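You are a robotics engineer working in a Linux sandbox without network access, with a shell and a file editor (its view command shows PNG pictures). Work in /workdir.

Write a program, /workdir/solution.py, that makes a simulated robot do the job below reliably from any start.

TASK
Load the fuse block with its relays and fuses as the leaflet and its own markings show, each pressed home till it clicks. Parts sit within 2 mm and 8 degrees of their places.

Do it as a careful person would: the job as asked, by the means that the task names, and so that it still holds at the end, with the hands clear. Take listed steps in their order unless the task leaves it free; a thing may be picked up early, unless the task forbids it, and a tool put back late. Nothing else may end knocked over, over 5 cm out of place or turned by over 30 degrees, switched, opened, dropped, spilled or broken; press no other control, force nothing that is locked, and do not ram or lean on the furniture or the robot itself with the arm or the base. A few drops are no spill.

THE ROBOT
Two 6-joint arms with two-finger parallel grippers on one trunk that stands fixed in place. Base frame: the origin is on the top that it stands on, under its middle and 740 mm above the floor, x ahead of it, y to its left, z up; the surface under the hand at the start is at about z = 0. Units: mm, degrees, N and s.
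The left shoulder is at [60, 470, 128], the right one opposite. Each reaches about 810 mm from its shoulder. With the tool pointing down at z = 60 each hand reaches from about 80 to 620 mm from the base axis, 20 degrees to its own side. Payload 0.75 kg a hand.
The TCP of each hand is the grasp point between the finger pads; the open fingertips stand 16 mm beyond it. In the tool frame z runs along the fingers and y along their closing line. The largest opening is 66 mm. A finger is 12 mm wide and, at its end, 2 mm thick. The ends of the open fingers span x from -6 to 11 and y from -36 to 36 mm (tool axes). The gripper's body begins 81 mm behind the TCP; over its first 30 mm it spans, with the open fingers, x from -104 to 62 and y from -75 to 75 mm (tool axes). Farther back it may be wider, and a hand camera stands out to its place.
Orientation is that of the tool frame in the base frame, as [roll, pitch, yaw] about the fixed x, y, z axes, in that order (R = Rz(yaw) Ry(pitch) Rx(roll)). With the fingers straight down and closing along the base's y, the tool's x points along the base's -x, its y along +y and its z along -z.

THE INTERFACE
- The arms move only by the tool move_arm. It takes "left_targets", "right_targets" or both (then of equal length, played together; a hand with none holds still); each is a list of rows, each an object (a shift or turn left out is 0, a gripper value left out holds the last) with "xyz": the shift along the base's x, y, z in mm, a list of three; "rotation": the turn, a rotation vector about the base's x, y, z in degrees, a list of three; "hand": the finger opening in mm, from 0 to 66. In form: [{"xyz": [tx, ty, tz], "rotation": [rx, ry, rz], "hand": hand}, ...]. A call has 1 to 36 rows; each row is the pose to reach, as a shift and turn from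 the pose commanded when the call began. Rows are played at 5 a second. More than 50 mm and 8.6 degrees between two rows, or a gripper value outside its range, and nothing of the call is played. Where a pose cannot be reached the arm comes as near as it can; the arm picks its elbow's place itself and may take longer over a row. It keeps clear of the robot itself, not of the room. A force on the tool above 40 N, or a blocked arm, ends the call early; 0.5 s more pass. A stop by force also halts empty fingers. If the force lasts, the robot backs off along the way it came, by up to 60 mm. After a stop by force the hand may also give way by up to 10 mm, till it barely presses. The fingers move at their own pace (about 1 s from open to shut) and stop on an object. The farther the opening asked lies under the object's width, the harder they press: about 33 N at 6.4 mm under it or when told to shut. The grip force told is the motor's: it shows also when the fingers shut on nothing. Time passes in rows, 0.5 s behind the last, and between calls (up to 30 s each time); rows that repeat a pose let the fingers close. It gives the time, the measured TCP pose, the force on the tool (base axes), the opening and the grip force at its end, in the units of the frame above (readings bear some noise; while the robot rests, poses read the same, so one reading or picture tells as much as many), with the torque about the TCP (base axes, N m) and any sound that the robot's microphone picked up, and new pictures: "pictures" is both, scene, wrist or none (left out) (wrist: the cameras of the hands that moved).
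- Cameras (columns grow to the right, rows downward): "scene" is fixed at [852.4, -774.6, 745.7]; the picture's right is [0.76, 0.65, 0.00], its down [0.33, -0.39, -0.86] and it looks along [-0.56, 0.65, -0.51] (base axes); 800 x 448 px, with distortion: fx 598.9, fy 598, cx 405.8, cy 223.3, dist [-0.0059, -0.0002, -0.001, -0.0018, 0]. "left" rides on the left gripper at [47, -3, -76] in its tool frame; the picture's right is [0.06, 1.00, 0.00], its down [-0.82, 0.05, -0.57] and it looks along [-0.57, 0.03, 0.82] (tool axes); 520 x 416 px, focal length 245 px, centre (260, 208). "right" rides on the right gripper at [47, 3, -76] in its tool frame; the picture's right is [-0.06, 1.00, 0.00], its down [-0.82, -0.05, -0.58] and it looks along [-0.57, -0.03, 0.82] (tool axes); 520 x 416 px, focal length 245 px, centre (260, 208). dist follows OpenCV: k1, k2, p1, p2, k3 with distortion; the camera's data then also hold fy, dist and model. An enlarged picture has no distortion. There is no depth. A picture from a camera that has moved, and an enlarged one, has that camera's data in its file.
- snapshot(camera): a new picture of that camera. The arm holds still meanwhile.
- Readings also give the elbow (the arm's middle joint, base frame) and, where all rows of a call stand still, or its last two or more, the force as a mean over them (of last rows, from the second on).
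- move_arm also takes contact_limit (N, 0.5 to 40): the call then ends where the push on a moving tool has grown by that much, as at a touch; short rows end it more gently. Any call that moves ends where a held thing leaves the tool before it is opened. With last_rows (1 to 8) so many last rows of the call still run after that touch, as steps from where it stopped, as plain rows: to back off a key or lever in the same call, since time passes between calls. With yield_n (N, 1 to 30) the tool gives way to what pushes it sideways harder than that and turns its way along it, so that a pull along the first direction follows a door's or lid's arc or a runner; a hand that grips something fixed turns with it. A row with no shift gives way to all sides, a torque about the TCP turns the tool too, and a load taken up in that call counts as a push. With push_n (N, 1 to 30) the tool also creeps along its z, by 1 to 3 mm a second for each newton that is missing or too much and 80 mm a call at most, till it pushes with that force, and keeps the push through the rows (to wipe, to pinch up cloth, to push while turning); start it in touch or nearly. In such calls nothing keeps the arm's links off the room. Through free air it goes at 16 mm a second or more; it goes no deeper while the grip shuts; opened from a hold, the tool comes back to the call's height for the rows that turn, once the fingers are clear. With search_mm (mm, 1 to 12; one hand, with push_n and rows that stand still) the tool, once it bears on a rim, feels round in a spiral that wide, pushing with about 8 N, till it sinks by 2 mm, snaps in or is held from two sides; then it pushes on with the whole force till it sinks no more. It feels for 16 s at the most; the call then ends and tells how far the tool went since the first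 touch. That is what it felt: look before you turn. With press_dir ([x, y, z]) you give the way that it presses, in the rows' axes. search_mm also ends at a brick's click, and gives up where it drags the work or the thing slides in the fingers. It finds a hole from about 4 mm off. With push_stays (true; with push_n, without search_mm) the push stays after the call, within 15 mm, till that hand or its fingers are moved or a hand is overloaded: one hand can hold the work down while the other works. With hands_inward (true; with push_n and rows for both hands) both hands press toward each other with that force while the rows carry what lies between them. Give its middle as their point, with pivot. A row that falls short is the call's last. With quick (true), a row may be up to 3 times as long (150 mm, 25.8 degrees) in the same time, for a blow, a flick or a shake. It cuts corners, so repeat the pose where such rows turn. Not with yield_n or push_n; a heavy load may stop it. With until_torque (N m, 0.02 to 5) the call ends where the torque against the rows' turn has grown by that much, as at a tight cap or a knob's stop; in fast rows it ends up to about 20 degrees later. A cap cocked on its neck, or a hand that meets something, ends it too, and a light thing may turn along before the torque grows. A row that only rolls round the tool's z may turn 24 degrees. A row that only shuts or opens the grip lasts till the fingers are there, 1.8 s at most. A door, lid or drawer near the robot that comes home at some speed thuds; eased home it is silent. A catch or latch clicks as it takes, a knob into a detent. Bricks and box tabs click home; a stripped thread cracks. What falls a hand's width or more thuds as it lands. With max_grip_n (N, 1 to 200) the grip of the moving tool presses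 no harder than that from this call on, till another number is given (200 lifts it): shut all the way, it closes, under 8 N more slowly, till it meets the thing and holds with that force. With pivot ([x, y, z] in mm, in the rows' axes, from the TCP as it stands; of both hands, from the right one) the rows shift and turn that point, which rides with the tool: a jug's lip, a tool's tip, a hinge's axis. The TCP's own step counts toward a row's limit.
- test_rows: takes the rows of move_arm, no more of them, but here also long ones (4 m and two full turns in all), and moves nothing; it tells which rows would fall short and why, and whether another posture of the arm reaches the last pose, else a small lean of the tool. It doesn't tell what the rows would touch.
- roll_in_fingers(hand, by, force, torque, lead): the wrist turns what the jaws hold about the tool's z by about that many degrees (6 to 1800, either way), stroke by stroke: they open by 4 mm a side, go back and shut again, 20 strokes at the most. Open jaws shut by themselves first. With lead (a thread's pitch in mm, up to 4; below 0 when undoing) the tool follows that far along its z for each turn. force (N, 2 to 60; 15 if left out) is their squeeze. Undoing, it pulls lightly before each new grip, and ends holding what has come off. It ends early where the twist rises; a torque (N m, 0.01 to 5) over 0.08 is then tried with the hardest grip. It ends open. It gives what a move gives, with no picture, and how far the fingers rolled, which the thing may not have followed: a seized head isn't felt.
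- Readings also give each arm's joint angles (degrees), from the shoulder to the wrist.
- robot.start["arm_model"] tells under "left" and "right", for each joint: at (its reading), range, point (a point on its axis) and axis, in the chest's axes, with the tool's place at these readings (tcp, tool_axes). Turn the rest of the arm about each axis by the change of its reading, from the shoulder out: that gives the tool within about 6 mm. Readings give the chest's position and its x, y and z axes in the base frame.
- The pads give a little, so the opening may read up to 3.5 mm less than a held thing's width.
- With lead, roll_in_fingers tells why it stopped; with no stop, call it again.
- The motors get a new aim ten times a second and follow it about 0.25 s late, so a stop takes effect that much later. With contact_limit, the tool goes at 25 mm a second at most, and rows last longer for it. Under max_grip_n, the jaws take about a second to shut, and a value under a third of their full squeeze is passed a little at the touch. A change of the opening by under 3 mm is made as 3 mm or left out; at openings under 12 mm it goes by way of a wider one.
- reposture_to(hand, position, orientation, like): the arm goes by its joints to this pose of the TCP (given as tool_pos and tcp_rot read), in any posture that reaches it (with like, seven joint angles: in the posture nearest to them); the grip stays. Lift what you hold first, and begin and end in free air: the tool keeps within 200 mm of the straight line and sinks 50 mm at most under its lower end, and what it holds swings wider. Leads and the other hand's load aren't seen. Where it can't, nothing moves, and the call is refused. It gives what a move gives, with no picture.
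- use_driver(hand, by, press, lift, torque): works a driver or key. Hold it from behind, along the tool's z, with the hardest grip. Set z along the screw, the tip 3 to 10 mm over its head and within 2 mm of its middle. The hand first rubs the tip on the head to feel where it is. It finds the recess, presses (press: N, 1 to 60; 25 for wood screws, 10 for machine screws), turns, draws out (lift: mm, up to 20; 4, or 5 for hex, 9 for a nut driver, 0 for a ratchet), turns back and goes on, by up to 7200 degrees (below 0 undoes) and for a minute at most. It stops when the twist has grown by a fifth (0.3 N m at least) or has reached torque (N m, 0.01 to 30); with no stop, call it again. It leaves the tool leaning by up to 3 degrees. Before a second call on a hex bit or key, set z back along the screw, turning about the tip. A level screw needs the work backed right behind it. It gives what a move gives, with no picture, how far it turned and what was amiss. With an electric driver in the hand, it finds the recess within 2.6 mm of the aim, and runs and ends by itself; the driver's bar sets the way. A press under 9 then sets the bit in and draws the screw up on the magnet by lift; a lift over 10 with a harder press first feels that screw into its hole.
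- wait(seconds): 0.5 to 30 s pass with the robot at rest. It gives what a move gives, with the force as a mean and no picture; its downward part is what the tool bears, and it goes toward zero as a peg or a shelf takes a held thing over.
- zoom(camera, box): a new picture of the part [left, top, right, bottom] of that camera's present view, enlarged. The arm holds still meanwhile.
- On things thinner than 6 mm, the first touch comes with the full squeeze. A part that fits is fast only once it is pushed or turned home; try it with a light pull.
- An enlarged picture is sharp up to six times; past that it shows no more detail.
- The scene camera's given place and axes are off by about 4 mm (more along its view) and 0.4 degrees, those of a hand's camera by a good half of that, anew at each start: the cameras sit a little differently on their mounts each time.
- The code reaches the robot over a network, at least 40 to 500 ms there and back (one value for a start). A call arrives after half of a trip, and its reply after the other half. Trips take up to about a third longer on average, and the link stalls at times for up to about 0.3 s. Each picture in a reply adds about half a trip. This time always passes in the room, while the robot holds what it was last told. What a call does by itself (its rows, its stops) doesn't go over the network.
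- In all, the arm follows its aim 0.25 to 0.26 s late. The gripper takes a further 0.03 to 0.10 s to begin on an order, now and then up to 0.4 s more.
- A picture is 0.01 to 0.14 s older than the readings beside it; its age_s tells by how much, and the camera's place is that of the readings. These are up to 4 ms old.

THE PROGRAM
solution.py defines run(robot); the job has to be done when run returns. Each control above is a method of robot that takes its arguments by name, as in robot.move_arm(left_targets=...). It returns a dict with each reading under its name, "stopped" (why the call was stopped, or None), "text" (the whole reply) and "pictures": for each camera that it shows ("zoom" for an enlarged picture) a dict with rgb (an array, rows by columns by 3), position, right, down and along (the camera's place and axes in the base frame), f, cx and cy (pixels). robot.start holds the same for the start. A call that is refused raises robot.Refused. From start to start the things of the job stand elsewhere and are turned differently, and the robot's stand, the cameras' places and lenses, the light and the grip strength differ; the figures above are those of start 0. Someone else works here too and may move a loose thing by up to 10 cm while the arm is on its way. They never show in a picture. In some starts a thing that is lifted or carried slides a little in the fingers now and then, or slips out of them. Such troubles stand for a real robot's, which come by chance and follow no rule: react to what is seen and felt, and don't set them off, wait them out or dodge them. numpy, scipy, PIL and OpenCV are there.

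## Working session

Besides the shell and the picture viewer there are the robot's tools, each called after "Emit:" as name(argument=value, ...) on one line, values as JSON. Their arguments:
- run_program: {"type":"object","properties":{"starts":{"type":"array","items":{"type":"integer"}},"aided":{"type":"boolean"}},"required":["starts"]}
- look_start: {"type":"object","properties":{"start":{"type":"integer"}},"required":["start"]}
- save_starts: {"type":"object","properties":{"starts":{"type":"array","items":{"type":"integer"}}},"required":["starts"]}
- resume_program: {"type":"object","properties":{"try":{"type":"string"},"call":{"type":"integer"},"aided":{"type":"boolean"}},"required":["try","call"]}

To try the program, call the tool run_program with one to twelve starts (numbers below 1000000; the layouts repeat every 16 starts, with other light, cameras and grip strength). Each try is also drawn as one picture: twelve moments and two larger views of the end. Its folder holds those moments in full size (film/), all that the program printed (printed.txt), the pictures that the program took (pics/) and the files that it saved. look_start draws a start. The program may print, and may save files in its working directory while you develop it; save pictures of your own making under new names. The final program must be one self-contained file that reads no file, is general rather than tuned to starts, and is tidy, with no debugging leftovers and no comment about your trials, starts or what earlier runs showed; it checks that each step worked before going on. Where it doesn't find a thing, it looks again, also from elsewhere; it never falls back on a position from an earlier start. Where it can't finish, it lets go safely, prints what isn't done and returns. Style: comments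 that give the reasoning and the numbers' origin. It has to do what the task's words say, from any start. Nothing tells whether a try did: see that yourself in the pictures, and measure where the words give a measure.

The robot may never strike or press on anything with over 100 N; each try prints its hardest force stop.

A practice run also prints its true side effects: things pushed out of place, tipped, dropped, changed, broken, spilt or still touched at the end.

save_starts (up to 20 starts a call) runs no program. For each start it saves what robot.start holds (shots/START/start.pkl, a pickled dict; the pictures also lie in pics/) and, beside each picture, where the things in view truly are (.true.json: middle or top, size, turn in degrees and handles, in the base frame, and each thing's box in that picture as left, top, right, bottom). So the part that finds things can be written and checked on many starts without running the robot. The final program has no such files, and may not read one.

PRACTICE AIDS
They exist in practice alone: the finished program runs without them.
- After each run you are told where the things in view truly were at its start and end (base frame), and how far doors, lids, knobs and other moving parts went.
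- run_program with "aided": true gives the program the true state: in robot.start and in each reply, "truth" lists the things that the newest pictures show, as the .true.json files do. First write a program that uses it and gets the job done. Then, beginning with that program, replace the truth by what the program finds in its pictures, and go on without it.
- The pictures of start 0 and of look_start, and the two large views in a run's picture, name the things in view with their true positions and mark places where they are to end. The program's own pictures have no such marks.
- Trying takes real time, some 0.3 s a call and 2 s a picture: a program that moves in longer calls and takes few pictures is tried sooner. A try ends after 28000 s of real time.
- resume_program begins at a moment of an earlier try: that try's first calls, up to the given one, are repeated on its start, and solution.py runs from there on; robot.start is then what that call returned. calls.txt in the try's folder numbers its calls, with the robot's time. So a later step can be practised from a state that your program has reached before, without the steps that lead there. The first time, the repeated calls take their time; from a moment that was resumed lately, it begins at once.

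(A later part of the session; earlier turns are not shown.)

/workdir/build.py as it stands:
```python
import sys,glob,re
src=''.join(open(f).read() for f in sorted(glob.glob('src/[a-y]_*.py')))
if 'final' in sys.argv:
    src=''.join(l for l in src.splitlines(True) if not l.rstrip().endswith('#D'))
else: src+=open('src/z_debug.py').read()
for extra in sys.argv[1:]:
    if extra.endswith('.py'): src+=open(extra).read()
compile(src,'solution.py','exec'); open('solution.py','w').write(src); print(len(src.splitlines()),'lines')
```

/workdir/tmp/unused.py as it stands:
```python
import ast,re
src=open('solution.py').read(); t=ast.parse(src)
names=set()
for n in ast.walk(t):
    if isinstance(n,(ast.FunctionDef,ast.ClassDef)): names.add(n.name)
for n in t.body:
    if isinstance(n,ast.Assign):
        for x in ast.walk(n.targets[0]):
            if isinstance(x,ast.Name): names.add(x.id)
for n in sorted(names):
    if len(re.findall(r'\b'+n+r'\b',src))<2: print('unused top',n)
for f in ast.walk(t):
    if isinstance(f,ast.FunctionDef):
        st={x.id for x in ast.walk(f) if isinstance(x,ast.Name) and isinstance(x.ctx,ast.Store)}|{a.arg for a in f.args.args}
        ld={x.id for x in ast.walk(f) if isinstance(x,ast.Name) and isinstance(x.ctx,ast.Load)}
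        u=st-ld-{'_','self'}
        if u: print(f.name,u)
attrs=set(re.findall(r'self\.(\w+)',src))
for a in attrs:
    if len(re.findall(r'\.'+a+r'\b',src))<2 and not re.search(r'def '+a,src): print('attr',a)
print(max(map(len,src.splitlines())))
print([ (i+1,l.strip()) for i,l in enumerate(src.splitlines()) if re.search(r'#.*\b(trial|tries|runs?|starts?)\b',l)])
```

Emit:
run_program(starts=[97,259,257,244,251,204,210,220,253,254,208,260])

```text
start 97: the program ran to its end; ended at 835 s after 604 calls; force stops 0; side effects: none; picture: runs/055_start97/film.png
truly, at the start (base frame, mm): grey cube relay middle [68.0, -257.0, 22.0], turned 87.0 degrees; blue cube relay middle [120.0, -206.0, 22.0], turned 87.0 degrees; brown cube relay middle [70.0, -203.0, 22.0], turned 87.0 degrees; white micro relay middle [170.0, -208.0, 22.0], turned 87.0 degrees; green micro relay middle [217.0, -265.0, 22.0], turned 87.0 degrees; black micro relay middle [167.0, -262.0, 22.0], turned 87.0 degrees; red maxi fuse middle [130.0, 241.0, 20.0], turned 87.0 degrees; orange maxi fuse middle [90.0, 243.0, 20.0], turned 87.0 degrees; yellow maxi fuse middle [133.0, 294.0, 20.0], turned 87.0 degrees; blue maxi fuse middle [93.0, 297.0, 20.0], turned 87.0 degrees; pink cartridge fuse middle [210.0, 236.0, 24.0], turned 87.0 degrees; green cartridge fuse middle [170.0, 238.0, 24.0], turned 87.0 degrees; blue cartridge fuse middle [249.0, 234.0, 24.0], turned 87.0 degrees; red cartridge fuse middle [173.0, 292.0, 24.0], turned 87.0 degrees; yellow cartridge fuse middle [252.0, 288.0, 24.0], turned 87.0 degrees; pink cartridge fuse middle [212.0, 290.0, 24.0], turned 87.0 degrees
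truly, at the end (base frame, mm): black cube relay middle [98.0, -74.0, 55.0], turned 87.0 degrees; grey cube relay middle [102.0, -12.0, 55.0], turned 87.0 degrees; blue cube relay middle [105.0, 50.0, 55.0], turned 87.0 degrees; brown cube relay middle [109.0, 112.0, 55.0], turned 87.0 degrees; white micro relay middle [149.0, -80.0, 55.0], turned 87.0 degrees; green micro relay middle [152.0, -32.0, 55.0], turned 87.0 degrees; black micro relay middle [154.0, 16.0, 55.0], turned 87.0 degrees; red maxi fuse middle [157.0, 66.0, 53.0], turned 87.0 degrees; orange maxi fuse middle [160.0, 114.0, 53.0], turned 87.0 degrees; yellow maxi fuse middle [208.0, 111.0, 53.0], turned 87.0 degrees; blue maxi fuse middle [205.0, 63.0, 53.0], turned 87.0 degrees; pink cartridge fuse middle [197.0, -91.0, 48.0], turned 87.0 degrees; green cartridge fuse middle [198.0, -67.0, 48.0], turned 87.0 degrees; blue cartridge fuse middle [199.0, -42.0, 49.0], turned 87.0 degrees; red cartridge fuse middle [201.0, -19.0, 48.0], turned 87.0 degrees; yellow cartridge fuse middle [202.0, 5.0, 48.0], turned 87.0 degrees

start 259: the program ran to its end; ended at 994 s after 615 calls; force stops 0; side effects: none; picture: runs/055_start259/film.png
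truly, at the start (base frame, mm): black cube relay middle [113.0, -300.0, 22.0], turned 85.0 degrees; grey cube relay middle [63.0, -296.0, 22.0], turned 85.0 degrees; blue cube relay middle [117.0, -247.0, 22.0], turned 85.0 degrees; brown cube relay middle [67.0, -242.0, 22.0], turned 85.0 degrees; white micro relay middle [167.0, -251.0, 22.0], turned 85.0 degrees; green micro relay middle [212.0, -309.0, 22.0], turned 85.0 degrees; black micro relay middle [162.0, -305.0, 22.0], turned 85.0 degrees; red maxi fuse middle [139.0, 199.0, 20.0], turned 85.0 degrees; orange maxi fuse middle [99.0, 202.0, 20.0], turned 85.0 degrees; yellow maxi fuse middle [143.0, 253.0, 20.0], turned 85.0 degrees; blue maxi fuse middle [103.0, 256.0, 20.0], turned 85.0 degrees; pink cartridge fuse middle [218.0, 193.0, 24.0], turned 85.0 degrees; green cartridge fuse middle [179.0, 196.0, 24.0], turned 85.0 degrees; blue cartridge fuse middle [258.0, 189.0, 24.0], turned 85.0 degrees; red cartridge fuse middle [183.0, 250.0, 24.0], turned 85.0 degrees; yellow cartridge fuse middle [263.0, 243.0, 24.0], turned 85.0 degrees
truly, at the end (base frame, mm): black cube relay middle [99.0, -115.0, 56.0], turned 85.0 degrees; grey cube relay middle [104.0, -53.0, 55.0], turned 85.0 degrees; blue cube relay middle [109.0, 9.0, 55.0], turned 85.0 degrees; brown cube relay middle [114.0, 71.0, 55.0], turned 85.0 degrees; white micro relay middle [149.0, -122.0, 55.0], turned 86.0 degrees; green micro relay middle [153.0, -74.0, 55.0], turned 85.0 degrees; black micro relay middle [157.0, -26.0, 55.0], turned 85.0 degrees; red maxi fuse middle [161.0, 23.0, 53.0], turned 85.0 degrees; orange maxi fuse middle [165.0, 71.0, 54.0], turned 85.0 degrees; yellow maxi fuse middle [213.0, 68.0, 53.0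], turned 85.0 degrees; blue maxi fuse middle [209.0, 19.0, 53.0], turned 85.0 degrees; pink cartridge fuse middle [197.0, -134.0, 48.0], turned 86.0 degrees; green cartridge fuse middle [199.0, -109.0, 48.0], turned 85.0 degrees; blue cartridge fuse middle [201.0, -86.0, 48.0], turned 86.0 degrees; red cartridge fuse middle [203.0, -62.0, 48.0], turned 85.0 degrees; yellow cartridge fuse middle [204.0, -38.0, 48.0], turned 85.0 degrees

start 257: the program ran to its end; ended at 826 s after 605 calls; force stops 0; side effects: none; picture: runs/055_start257/film.png
truly, at the start (base frame, mm): black cube relay middle [117.0, -260.0, 22.0], turned 87.0 degrees; green micro relay middle [217.0, -265.0, 22.0], turned 87.0 degrees; black micro relay middle [167.0, -262.0, 22.0], turned 87.0 degrees; red maxi fuse middle [130.0, 241.0, 20.0], turned 87.0 degrees; orange maxi fuse middle [90.0, 243.0, 20.0], turned 87.0 degrees; yellow maxi fuse middle [133.0, 294.0, 20.0], turned 87.0 degrees; blue maxi fuse middle [93.0, 297.0, 20.0], turned 87.0 degrees; pink cartridge fuse middle [210.0, 236.0, 24.0], turned 87.0 degrees; green cartridge fuse middle [170.0, 238.0, 24.0], turned 87.0 degrees; blue cartridge fuse middle [249.0, 234.0, 24.0], turned 87.0 degrees; red cartridge fuse middle [173.0, 292.0, 24.0], turned 87.0 degrees; yellow cartridge fuse middle [252.0, 288.0, 24.0], turned 87.0 degrees; pink cartridge fuse middle [212.0, 290.0, 24.0], turned 87.0 degrees
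truly, at the end (base frame, mm): black cube relay middle [98.0, -74.0, 55.0], turned 87.0 degrees; grey cube relay middle [102.0, -12.0, 55.0], turned 87.0 degrees; blue cube relay middle [105.0, 50.0, 55.0], turned 87.0 degrees; white micro relay middle [149.0, -80.0, 55.0], turned 87.0 degrees; green micro relay middle [152.0, -32.0, 55.0], turned 87.0 degrees; black micro relay middle [154.0, 15.0, 55.0], turned 87.0 degrees; red maxi fuse middle [157.0, 66.0, 53.0], turned 87.0 degrees; orange maxi fuse middle [160.0, 114.0, 53.0], turned 87.0 degrees; blue maxi fuse middle [205.0, 63.0, 53.0], turned 87.0 degrees; pink cartridge fuse middle [203.0, 29.0, 48.0], turned 87.0 degrees; green cartridge fuse middle [198.0, -67.0, 48.0], turned 87.0 degrees; blue cartridge fuse middle [199.0, -43.0, 48.0], turned 87.0 degrees; red cartridge fuse middle [201.0, -18.0, 48.0], turned 87.0 degrees; yellow cartridge fuse middle [202.0, 5.0, 48.0], turned 87.0 degrees; pink cartridge fuse middle [197.0, -90.0, 48.0], turned 87.0 degrees

start 244: the program ran to its end; ended at 942 s after 604 calls; force stops 0; side effects: none; picture: runs/055_start244/film.png
truly, at the start (base frame, mm): black cube relay middle [205.0, 229.0, 22.0], turned -83.0 degrees; grey cube relay middle [255.0, 234.0, 22.0], turned -83.0 degrees; blue cube relay middle [211.0, 175.0, 22.0], turned -83.0 degrees; brown cube relay middle [261.0, 181.0, 22.0], turned -83.0 degrees; white micro relay middle [162.0, 169.0, 22.0], turned -83.0 degrees; green micro relay middle [106.0, 217.0, 22.0], turned -83.0 degrees; black micro relay middle [155.0, 223.0, 22.0], turned -83.0 degrees; red maxi fuse middle [277.0, -267.0, 20.0], turned -83.0 degrees; orange maxi fuse middle [317.0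, -262.0, 20.0], turned -83.0 degrees; yellow maxi fuse middle [283.0, -320.0, 20.0], turned -83.0 degrees; blue maxi fuse middle [323.0, -316.0, 20.0], turned -83.0 degrees; pink cartridge fuse middle [197.0, -276.0, 24.0], turned -83.0 degrees; green cartridge fuse middle [237.0, -271.0, 24.0], turned -83.0 degrees; blue cartridge fuse middle [158.0, -280.0, 24.0], turned -83.0 degrees; red cartridge fuse middle [243.0, -325.0, 24.0], turned -83.0 degrees; yellow cartridge fuse middle [164.0, -334.0, 24.0], turned -83.0 degrees
truly, at the end (base frame, mm): black cube relay middle [255.0, 49.0, 55.0], turned -83.0 degrees; grey cube relay middle [262.0, -13.0, 55.0], turned -84.0 degrees; blue cube relay middle [269.0, -74.0, 55.0], turned -83.0 degrees; brown cube relay middle [276.0, -135.0, 55.0], turned -84.0 degrees; white micro relay middle [204.0, 47.0, 55.0], turned -83.0 degrees; green micro relay middle [209.0, -1.0, 55.0], turned -83.0 degrees; black micro relay middle [215.0, -49.0, 55.0], turned -83.0 degrees; red maxi fuse middle [220.0, -99.0, 53.0], turned -83.0 degrees; orange maxi fuse middle [226.0, -147.0, 53.0], turned -83.0 degrees; yellow maxi fuse middle [178.0, -152.0, 53.0], turned -83.0 degrees; blue maxi fuse middle [173.0, -104.0, 53.0], turned -83.0 degrees; pink cartridge fuse middle [155.0, 48.0, 48.0], turned -83.0 degrees; green cartridge fuse middle [158.0, 25.0, 48.0], turned -83.0 degrees; blue cartridge fuse middle [161.0, 1.0, 48.0], turned -83.0 degrees; red cartridge fuse middle [163.0, -23.0, 48.0], turned -83.0 degrees; yellow cartridge fuse middle [166.0, -47.0, 48.0], turned -83.0 degrees

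start 251: the program ran to its end; ended at 845 s after 618 calls; force stops 0; side effects: none; picture: runs/055_start251/film.png
truly, at the start (base frame, mm): black cube relay middle [200.0, 247.0, 22.0], turned -84.0 degrees; grey cube relay middle [249.0, 252.0, 22.0], turned -84.0 degrees; blue cube relay middle [205.0, 193.0, 22.0], turned -84.0 degrees; brown cube relay middle [255.0, 198.0, 22.0], turned -84.0 degrees; white micro relay middle [155.0, 188.0, 22.0], turned -84.0 degrees; green micro relay middle [100.0, 237.0, 22.0], turned -84.0 degrees; black micro relay middle [150.0, 242.0, 22.0], turned -84.0 degrees; red maxi fuse middle [264.0, -249.0, 20.0], turned -84.0 degrees; orange maxi fuse middle [303.0, -245.0, 20.0], turned -84.0 degrees; yellow maxi fuse middle [269.0, -303.0, 20.0], turned -84.0 degrees; blue maxi fuse middle [309.0, -299.0, 20.0], turned -84.0 degrees; pink cartridge fuse middle [184.0, -257.0, 24.0], turned -84.0 degrees; green cartridge fuse middle [224.0, -253.0, 24.0], turned -84.0 degrees; blue cartridge fuse middle [144.0, -261.0, 24.0], turned -84.0 degrees; red cartridge fuse middle [229.0, -307.0, 24.0], turned -84.0 degrees; yellow cartridge fuse middle [149.0, -315.0, 24.0], turned -84.0 degrees
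truly, at the end (base frame, mm): black cube relay middle [247.0, 66.0, 55.0], turned -84.0 degrees; grey cube relay middle [253.0, 5.0, 55.0], turned -85.0 degrees; blue cube relay middle [259.0, -57.0, 55.0], turned -84.0 degrees; brown cube relay middle [265.0, -119.0, 55.0], turned -85.0 degrees; white micro relay middle [196.0, 65.0, 55.0], turned -84.0 degrees; green micro relay middle [200.0, 17.0, 55.0], turned -85.0 degrees; black micro relay middle [205.0, -31.0, 55.0], turned -84.0 degrees; red maxi fuse middle [210.0, -81.0, 53.0], turned -84.0 degrees; orange maxi fuse middle [214.0, -129.0, 53.0], turned -84.0 degrees; yellow maxi fuse middle [167.0, -134.0, 53.0], turned -84.0 degrees; blue maxi fuse middle [162.0, -85.0, 53.0], turned -84.0 degrees; pink cartridge fuse middle [159.0, -52.0, 48.0], turned -84.0 degrees; green cartridge fuse middle [149.0, 44.0, 48.0], turned -84.0 degrees; blue cartridge fuse middle [152.0, 20.0, 48.0], turned -84.0 degrees; red cartridge fuse middle [154.0, -4.0, 48.0], turned -84.0 degrees; yellow cartridge fuse middle [156.0, -28.0, 48.0], turned -84.0 degrees

start 204: the program ran to its end; ended at 823 s after 575 calls; force stops 0; side effects: none; picture: runs/055_start204/film.png
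truly, at the start (base frame, mm): black cube relay middle [196.0, 228.0, 22.0], turned -88.0 degrees; grey cube relay middle [246.0, 230.0, 22.0], turned -88.0 degrees; blue cube relay middle [198.0, 174.0, 22.0], turned -88.0 degrees; brown cube relay middle [248.0, 176.0, 22.0], turned -88.0 degrees; white micro relay middle [148.0, 172.0, 22.0], turned -88.0 degrees; green micro relay middle [96.0, 224.0, 22.0], turned -88.0 degrees; black micro relay middle [146.0, 226.0, 22.0], turned -88.0 degrees; red maxi fuse middle [232.0, -271.0, 20.0], turned -88.0 degrees; orange maxi fuse middle [272.0, -269.0, 20.0], turned -88.0 degrees; yellow maxi fuse middle [234.0, -325.0, 20.0], turned -88.0 degrees; blue maxi fuse middle [274.0, -323.0, 20.0], turned -88.0 degrees; pink cartridge fuse middle [152.0, -274.0, 24.0], turned -88.0 degrees; green cartridge fuse middle [192.0, -273.0, 24.0], turned -88.0 degrees; blue cartridge fuse middle [112.0, -276.0, 24.0], turned -88.0 degrees; red cartridge fuse middle [194.0, -326.0, 24.0], turned -88.0 degrees; yellow cartridge fuse middle [114.0, -330.0, 24.0], turned -88.0 degrees
truly, at the end (base frame, mm): black cube relay middle [233.0, 45.0, 55.0], turned -88.0 degrees; grey cube relay middle [235.0, -17.0, 55.0], turned -88.0 degrees; blue cube relay middle [238.0, -79.0, 55.0], turned -87.0 degrees; brown cube relay middle [240.0, -140.0, 55.0], turned -88.0 degrees; white micro relay middle [182.0, 46.0, 55.0], turned -88.0 degrees; green micro relay middle [184.0, -2.0, 55.0], turned -88.0 degrees; black micro relay middle [186.0, -50.0, 55.0], turned -88.0 degrees; red maxi fuse middle [187.0, -100.0, 53.0], turned -88.0 degrees; orange maxi fuse middle [189.0, -147.0, 53.0], turned -88.0 degrees; yellow maxi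 fuse middle [141.0, -149.0, 53.0], turned -88.0 degrees; blue maxi fuse middle [139.0, -102.0, 53.0], turned -88.0 degrees; pink cartridge fuse middle [133.0, 52.0, 48.0], turned -87.0 degrees; green cartridge fuse middle [134.0, 28.0, 48.0], turned -87.0 degrees; blue cartridge fuse middle [135.0, 4.0, 48.0], turned -88.0 degrees; red cartridge fuse middle [136.0, -20.0, 48.0], turned -87.0 degrees; yellow cartridge fuse middle [137.0, -44.0, 48.0], turned -88.0 degrees

start 210: the program ran to its end; ended at 923 s after 676 calls; force stops 0; side effects: none; picture: runs/055_start210/film.png
truly, at the start (base frame, mm): black cube relay middle [202.0, 227.0, 22.0], turned -89.0 degrees; grey cube relay middle [252.0, 228.0, 22.0], turned -89.0 degrees; blue cube relay middle [203.0, 173.0, 22.0], turned -89.0 degrees; brown cube relay middle [253.0, 174.0, 22.0], turned -89.0 degrees; white micro relay middle [153.0, 172.0, 22.0], turned -89.0 degrees; green micro relay middle [102.0, 226.0, 22.0], turned -89.0 degrees; black micro relay middle [152.0, 226.0, 22.0], turned -89.0 degrees; red maxi fuse middle [224.0, -273.0, 20.0], turned -89.0 degrees; orange maxi fuse middle [264.0, -272.0, 20.0], turned -89.0 degrees; yellow maxi fuse middle [225.0, -327.0, 20.0], turned -89.0 degrees; blue maxi fuse middle [265.0, -326.0, 20.0], turned -89.0 degrees; pink cartridge fuse middle [144.0, -274.0, 24.0], turned -89.0 degrees; green cartridge fuse middle [184.0, -273.0, 24.0], turned -89.0 degrees; blue cartridge fuse middle [104.0, -274.0, 24.0], turned -89.0 degrees; red cartridge fuse middle [185.0, -327.0, 24.0], turned -89.0 degrees; yellow cartridge fuse middle [105.0, -328.0, 24.0], turned -89.0 degrees
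truly, at the end (base frame, mm): black cube relay middle [234.0, 44.0, 55.0], turned -89.0 degrees; grey cube relay middle [234.0, -18.0, 55.0], turned -89.0 degrees; blue cube relay middle [235.0, -81.0, 55.0], turned -89.0 degrees; brown cube relay middle [236.0, -142.0, 55.0], turned -89.0 degrees; white micro relay middle [183.0, 46.0, 55.0], turned -89.0 degrees; green micro relay middle [183.0, -2.0, 55.0], turned -89.0 degrees; black micro relay middle [184.0, -50.0, 55.0], turned -89.0 degrees; red maxi fuse middle [185.0, -100.0, 53.0], turned -89.0 degrees; orange maxi fuse middle [185.0, -148.0, 53.0], turned -89.0 degrees; yellow maxi fuse middle [137.0, -149.0, 53.0], turned -89.0 degrees; blue maxi fuse middle [137.0, -101.0, 53.0], turned -89.0 degrees; pink cartridge fuse middle [136.0, -67.0, 48.0], turned -89.0 degrees; green cartridge fuse middle [135.0, 29.0, 48.0], turned -90.0 degrees; blue cartridge fuse middle [135.0, 5.0, 48.0], turned -89.0 degrees; red cartridge fuse middle [135.0, -19.0, 48.0], turned -89.0 degrees; yellow cartridge fuse middle [136.0, -43.0, 48.0], turned -89.0 degrees
black micro relay WIPE: it could not be brought over the opening

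start 220: the program ran to its end; ended at 821 s after 592 calls; force stops 0; side effects: none; picture: runs/055_start220/film.png
truly, at the start (base frame, mm): black cube relay middle [196.0, 228.0, 22.0], turned -88.0 degrees; grey cube relay middle [246.0, 230.0, 22.0], turned -88.0 degrees; blue cube relay middle [198.0, 174.0, 22.0], turned -88.0 degrees; brown cube relay middle [248.0, 176.0, 22.0], turned -88.0 degrees; white micro relay middle [148.0, 172.0, 22.0], turned -88.0 degrees; green micro relay middle [96.0, 224.0, 22.0], turned -88.0 degrees; black micro relay middle [146.0, 226.0, 22.0], turned -88.0 degrees; red maxi fuse middle [231.0, -271.0, 20.0], turned -88.0 degrees; orange maxi fuse middle [271.0, -269.0, 20.0], turned -88.0 degrees; yellow maxi fuse middle [234.0, -325.0, 20.0], turned -88.0 degrees; blue maxi fuse middle [274.0, -323.0, 20.0], turned -88.0 degrees; pink cartridge fuse middle [152.0, -274.0, 24.0], turned -88.0 degrees; green cartridge fuse middle [191.0, -273.0, 24.0], turned -88.0 degrees; blue cartridge fuse middle [112.0, -276.0, 24.0], turned -88.0 degrees; red cartridge fuse middle [194.0, -327.0, 24.0], turned -88.0 degrees; yellow cartridge fuse middle [114.0, -330.0, 24.0], turned -88.0 degrees
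truly, at the end (base frame, mm): black cube relay middle [233.0, 45.0, 55.0], turned -88.0 degrees; grey cube relay middle [235.0, -17.0, 55.0], turned -88.0 degrees; blue cube relay middle [238.0, -79.0, 55.0], turned -87.0 degrees; brown cube relay middle [240.0, -141.0, 55.0], turned -88.0 degrees; white micro relay middle [182.0, 46.0, 56.0], turned -88.0 degrees; green micro relay middle [184.0, -2.0, 55.0], turned -88.0 degrees; black micro relay middle [185.0, -50.0, 55.0], turned -88.0 degrees; red maxi fuse middle [187.0, -100.0, 53.0], turned -88.0 degrees; orange maxi fuse middle [189.0, -148.0, 53.0], turned -88.0 degrees; yellow maxi fuse middle [141.0, -149.0, 53.0], turned -88.0 degrees; blue maxi fuse middle [139.0, -102.0, 53.0], turned -88.0 degrees; pink cartridge fuse middle [138.0, -68.0, 48.0], turned -87.0 degrees; green cartridge fuse middle [134.0, 28.0, 48.0], turned -88.0 degrees; blue cartridge fuse middle [135.0, 4.0, 48.0], turned -88.0 degrees; red cartridge fuse middle [136.0, -20.0, 48.0], turned -88.0 degrees; yellow cartridge fuse middle [137.0, -44.0, 48.0], turned -88.0 degrees

start 253: the program ran to its end; ended at 940 s after 655 calls; force stops 0; side effects: none; picture: runs/055_start253/film.png
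truly, at the start (base frame, mm): black cube relay middle [340.0, 159.0, 22.0], turned -88.0 degrees; grey cube relay middle [390.0, 161.0, 22.0], turned -88.0 degrees; blue cube relay middle [342.0, 105.0, 22.0], turned -88.0 degrees; brown cube relay middle [392.0, 107.0, 22.0], turned -88.0 degrees; white micro relay middle [292.0, 103.0, 22.0], turned -88.0 degrees; green micro relay middle [240.0, 156.0, 22.0], turned -88.0 degrees; black micro relay middle [290.0, 157.0, 22.0], turned -88.0 degrees; red maxi fuse middle [373.0, -340.0, 20.0], turned -88.0 degrees; orange maxi fuse middle [413.0, -338.0, 20.0], turned -88.0 degrees; yellow maxi fuse middle [375.0, -394.0, 20.0], turned -88.0 degrees; blue maxi fuse middle [415.0, -392.0, 20.0], turned -88.0 degrees; pink cartridge fuse middle [293.0, -343.0, 24.0], turned -88.0 degrees; green cartridge fuse middle [333.0, -341.0, 24.0], turned -88.0 degrees; blue cartridge fuse middle [253.0, -344.0, 24.0], turned -88.0 degrees; red cartridge fuse middle [335.0, -395.0, 24.0], turned -88.0 degrees; yellow cartridge fuse middle [255.0, -398.0, 24.0], turned -88.0 degrees
truly, at the end (base frame, mm): black cube relay middle [375.0, -24.0, 55.0], turned -88.0 degrees; grey cube relay middle [378.0, -86.0, 55.0], turned -88.0 degrees; blue cube relay middle [380.0, -147.0, 55.0], turned -88.0 degrees; brown cube relay middle [382.0, -209.0, 55.0], turned -88.0 degrees; white micro relay middle [324.0, -23.0, 55.0], turned -88.0 degrees; green micro relay middle [326.0, -70.0, 55.0], turned -88.0 degrees; black micro relay middle [328.0, -119.0, 55.0], turned -88.0 degrees; red maxi fuse middle [330.0, -169.0, 53.0], turned -88.0 degrees; orange maxi fuse middle [331.0, -216.0, 53.0], turned -88.0 degrees; yellow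 maxi fuse middle [283.0, -218.0, 53.0], turned -88.0 degrees; blue maxi fuse middle [282.0, -170.0, 53.0], turned -88.0 degrees; pink cartridge fuse middle [276.0, -16.0, 48.0], turned -88.0 degrees; green cartridge fuse middle [277.0, -40.0, 48.0], turned -88.0 degrees; blue cartridge fuse middle [278.0, -64.0, 48.0], turned -88.0 degrees; red cartridge fuse middle [279.0, -88.0, 48.0], turned -88.0 degrees; yellow cartridge fuse middle [279.0, -112.0, 48.0], turned -88.0 degrees

start 254: the program ran to its end; ended at 852 s after 683 calls; force stops 0; side effects: none; picture: runs/055_start254/film.png
truly, at the start (base frame, mm): black cube relay middle [225.0, 202.0, 22.0], turned -96.0 degrees; grey cube relay middle [274.0, 197.0, 22.0], turned -96.0 degrees; blue cube relay middle [219.0, 148.0, 22.0], turned -96.0 degrees; brown cube relay middle [269.0, 143.0, 22.0], turned -96.0 degrees; white micro relay middle [169.0, 154.0, 22.0], turned -96.0 degrees; green micro relay middle [125.0, 212.0, 22.0], turned -96.0 degrees; black micro relay middle [175.0, 207.0, 22.0], turned -96.0 degrees; red maxi fuse middle [188.0, -297.0, 20.0], turned -96.0 degrees; orange maxi fuse middle [228.0, -301.0, 20.0], turned -96.0 degrees; yellow maxi fuse middle [183.0, -350.0, 20.0], turned -96.0 degrees; blue maxi fuse middle [222.0, -355.0, 20.0], turned -96.0 degrees; pink cartridge fuse middle [109.0, -288.0, 24.0], turned -96.0 degrees; green cartridge fuse middle [148.0, -293.0, 24.0], turned -96.0 degrees; blue cartridge fuse middle [69.0, -284.0, 24.0], turned -96.0 degrees; red cartridge fuse middle [143.0, -346.0, 24.0], turned -96.0 degrees; yellow cartridge fuse middle [63.0, -338.0, 24.0], turned -96.0 degrees
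truly, at the end (base frame, mm): black cube relay middle [235.0, 16.0, 55.0], turned -95.0 degrees; grey cube relay middle [228.0, -45.0, 55.0], turned -96.0 degrees; blue cube relay middle [222.0, -107.0, 55.0], turned -96.0 degrees; brown cube relay middle [215.0, -169.0, 56.0], turned -96.0 degrees; white micro relay middle [184.0, 24.0, 55.0], turned -96.0 degrees; green micro relay middle [179.0, -23.0, 55.0], turned -96.0 degrees; black micro relay middle [174.0, -71.0, 55.0], turned -95.0 degrees; red maxi fuse middle [169.0, -121.0, 53.0], turned -96.0 degrees; orange maxi fuse middle [164.0, -169.0, 53.0], turned -96.0 degrees; yellow maxi fuse middle [116.0, -164.0, 53.0], turned -96.0 degrees; blue maxi fuse middle [121.0, -116.0, 53.0], turned -96.0 degrees; pink cartridge fuse middle [125.0, -82.0, 49.0], turned -96.0 degrees; green cartridge fuse middle [135.0, 13.0, 48.0], turned -96.0 degrees; blue cartridge fuse middle [132.0, -10.0, 48.0], turned -96.0 degrees; red cartridge fuse middle [130.0, -35.0, 48.0], turned -96.0 degrees; yellow cartridge fuse middle [127.0, -58.0, 48.0], turned -96.0 degrees

start 208: the program ran to its end; ended at 860 s after 584 calls; force stops 0; side effects: none; picture: runs/055_start208/film.png
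truly, at the start (base frame, mm): black cube relay middle [127.0, -294.0, 22.0], turned 89.0 degrees; grey cube relay middle [77.0, -292.0, 22.0], turned 89.0 degrees; blue cube relay middle [128.0, -240.0, 22.0], turned 89.0 degrees; brown cube relay middle [78.0, -238.0, 22.0], turned 89.0 degrees; white micro relay middle [178.0, -241.0, 22.0], turned 89.0 degrees; green micro relay middle [227.0, -296.0, 22.0], turned 89.0 degrees; black micro relay middle [177.0, -295.0, 22.0], turned 89.0 degrees; red maxi fuse middle [124.0, 207.0, 20.0], turned 89.0 degrees; orange maxi fuse middle [84.0, 208.0, 20.0], turned 89.0 degrees; yellow maxi fuse middle [125.0, 261.0, 20.0], turned 89.0 degrees; blue maxi fuse middle [85.0, 262.0, 20.0], turned 89.0 degrees; pink cartridge fuse middle [204.0, 205.0, 24.0], turned 89.0 degrees; green cartridge fuse middle [164.0, 206.0, 24.0], turned 89.0 degrees; blue cartridge fuse middle [244.0, 204.0, 24.0], turned 89.0 degrees; red cartridge fuse middle [165.0, 260.0, 24.0], turned 89.0 degrees; yellow cartridge fuse middle [245.0, 258.0, 24.0], turned 89.0 degrees
truly, at the end (base frame, mm): black cube relay middle [102.0, -109.0, 55.0], turned 88.0 degrees; grey cube relay middle [104.0, -47.0, 55.0], turned 89.0 degrees; blue cube relay middle [105.0, 15.0, 55.0], turned 89.0 degrees; brown cube relay middle [107.0, 77.0, 55.0], turned 89.0 degrees; white micro relay middle [153.0, -113.0, 55.0], turned 89.0 degrees; green micro relay middle [154.0, -65.0, 55.0], turned 89.0 degrees; black micro relay middle [156.0, -17.0, 55.0], turned 89.0 degrees; red maxi fuse middle [157.0, 33.0, 53.0], turned 89.0 degrees; orange maxi fuse middle [158.0, 81.0, 53.0], turned 89.0 degrees; yellow maxi fuse middle [206.0, 79.0, 53.0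], turned 89.0 degrees; blue maxi fuse middle [205.0, 31.0, 53.0], turned 89.0 degrees; pink cartridge fuse middle [201.0, -122.0, 48.0], turned 89.0 degrees; green cartridge fuse middle [202.0, -98.0, 48.0], turned 88.0 degrees; blue cartridge fuse middle [202.0, -74.0, 48.0], turned 89.0 degrees; red cartridge fuse middle [203.0, -50.0, 48.0], turned 89.0 degrees; yellow cartridge fuse middle [203.0, -26.0, 48.0], turned 88.0 degrees

start 260: the program ran to its end; ended at 783 s after 593 calls; force stops 0; side effects: none; picture: runs/055_start260/film.png
truly, at the start (base frame, mm): black cube relay middle [205.0, 229.0, 22.0], turned -83.0 degrees; grey cube relay middle [255.0, 234.0, 22.0], turned -83.0 degrees; blue cube relay middle [211.0, 175.0, 22.0], turned -83.0 degrees; brown cube relay middle [261.0, 181.0, 22.0], turned -83.0 degrees; white micro relay middle [162.0, 169.0, 22.0], turned -83.0 degrees; green micro relay middle [106.0, 217.0, 22.0], turned -83.0 degrees; black micro relay middle [155.0, 223.0, 22.0], turned -83.0 degrees; red maxi fuse middle [277.0, -267.0, 20.0], turned -83.0 degrees; orange maxi fuse middle [317.0, -262.0, 20.0], turned -83.0 degrees; yellow maxi fuse middle [283.0, -320.0, 20.0], turned -83.0 degrees; blue maxi fuse middle [323.0, -316.0, 20.0], turned -83.0 degrees; pink cartridge fuse middle [197.0, -276.0, 24.0], turned -83.0 degrees; green cartridge fuse middle [237.0, -271.0, 24.0], turned -83.0 degrees; blue cartridge fuse middle [158.0, -280.0, 24.0], turned -83.0 degrees; red cartridge fuse middle [243.0, -325.0, 24.0], turned -83.0 degrees; yellow cartridge fuse middle [164.0, -334.0, 24.0], turned -83.0 degrees
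truly, at the end (base frame, mm): black cube relay middle [255.0, 49.0, 55.0], turned -84.0 degrees; grey cube relay middle [262.0, -13.0, 55.0], turned -83.0 degrees; blue cube relay middle [269.0, -74.0, 55.0], turned -83.0 degrees; brown cube relay middle [276.0, -136.0, 56.0], turned -83.0 degrees; white micro relay middle [204.0, 46.0, 55.0], turned -83.0 degrees; green micro relay middle [209.0, -1.0, 55.0], turned -83.0 degrees; black micro relay middle [215.0, -49.0, 55.0], turned -83.0 degrees; red maxi fuse middle [220.0, -99.0, 53.0], turned -83.0 degrees; orange maxi fuse middle [226.0, -146.0, 53.0], turned -83.0 degrees; yellow maxi fuse middle [178.0, -152.0, 53.0], turned -83.0 degrees; blue maxi fuse middle [173.0, -104.0, 53.0], turned -83.0 degrees; pink cartridge fuse middle [155.0, 49.0, 48.0], turned -83.0 degrees; green cartridge fuse middle [158.0, 25.0, 48.0], turned -83.0 degrees; blue cartridge fuse middle [161.0, 1.0, 48.0], turned -84.0 degrees; red cartridge fuse middle [163.0, -24.0, 48.0], turned -83.0 degrees; yellow cartridge fuse middle [166.0, -47.0, 48.0], turned -84.0 degrees
```

```bash
cd /workdir && cp -r src src_v11 && python build.py final && cp solution.py final_v11.py && wc solution.py && python tmp/unused.py; grep -n "#D\|keep(" solution.py; python -m py_compile solution.py && echo ok
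```

```text
1705 lines
 1705 12082 89040 solution.py
unused top __getattr__
129
[]
ok
```

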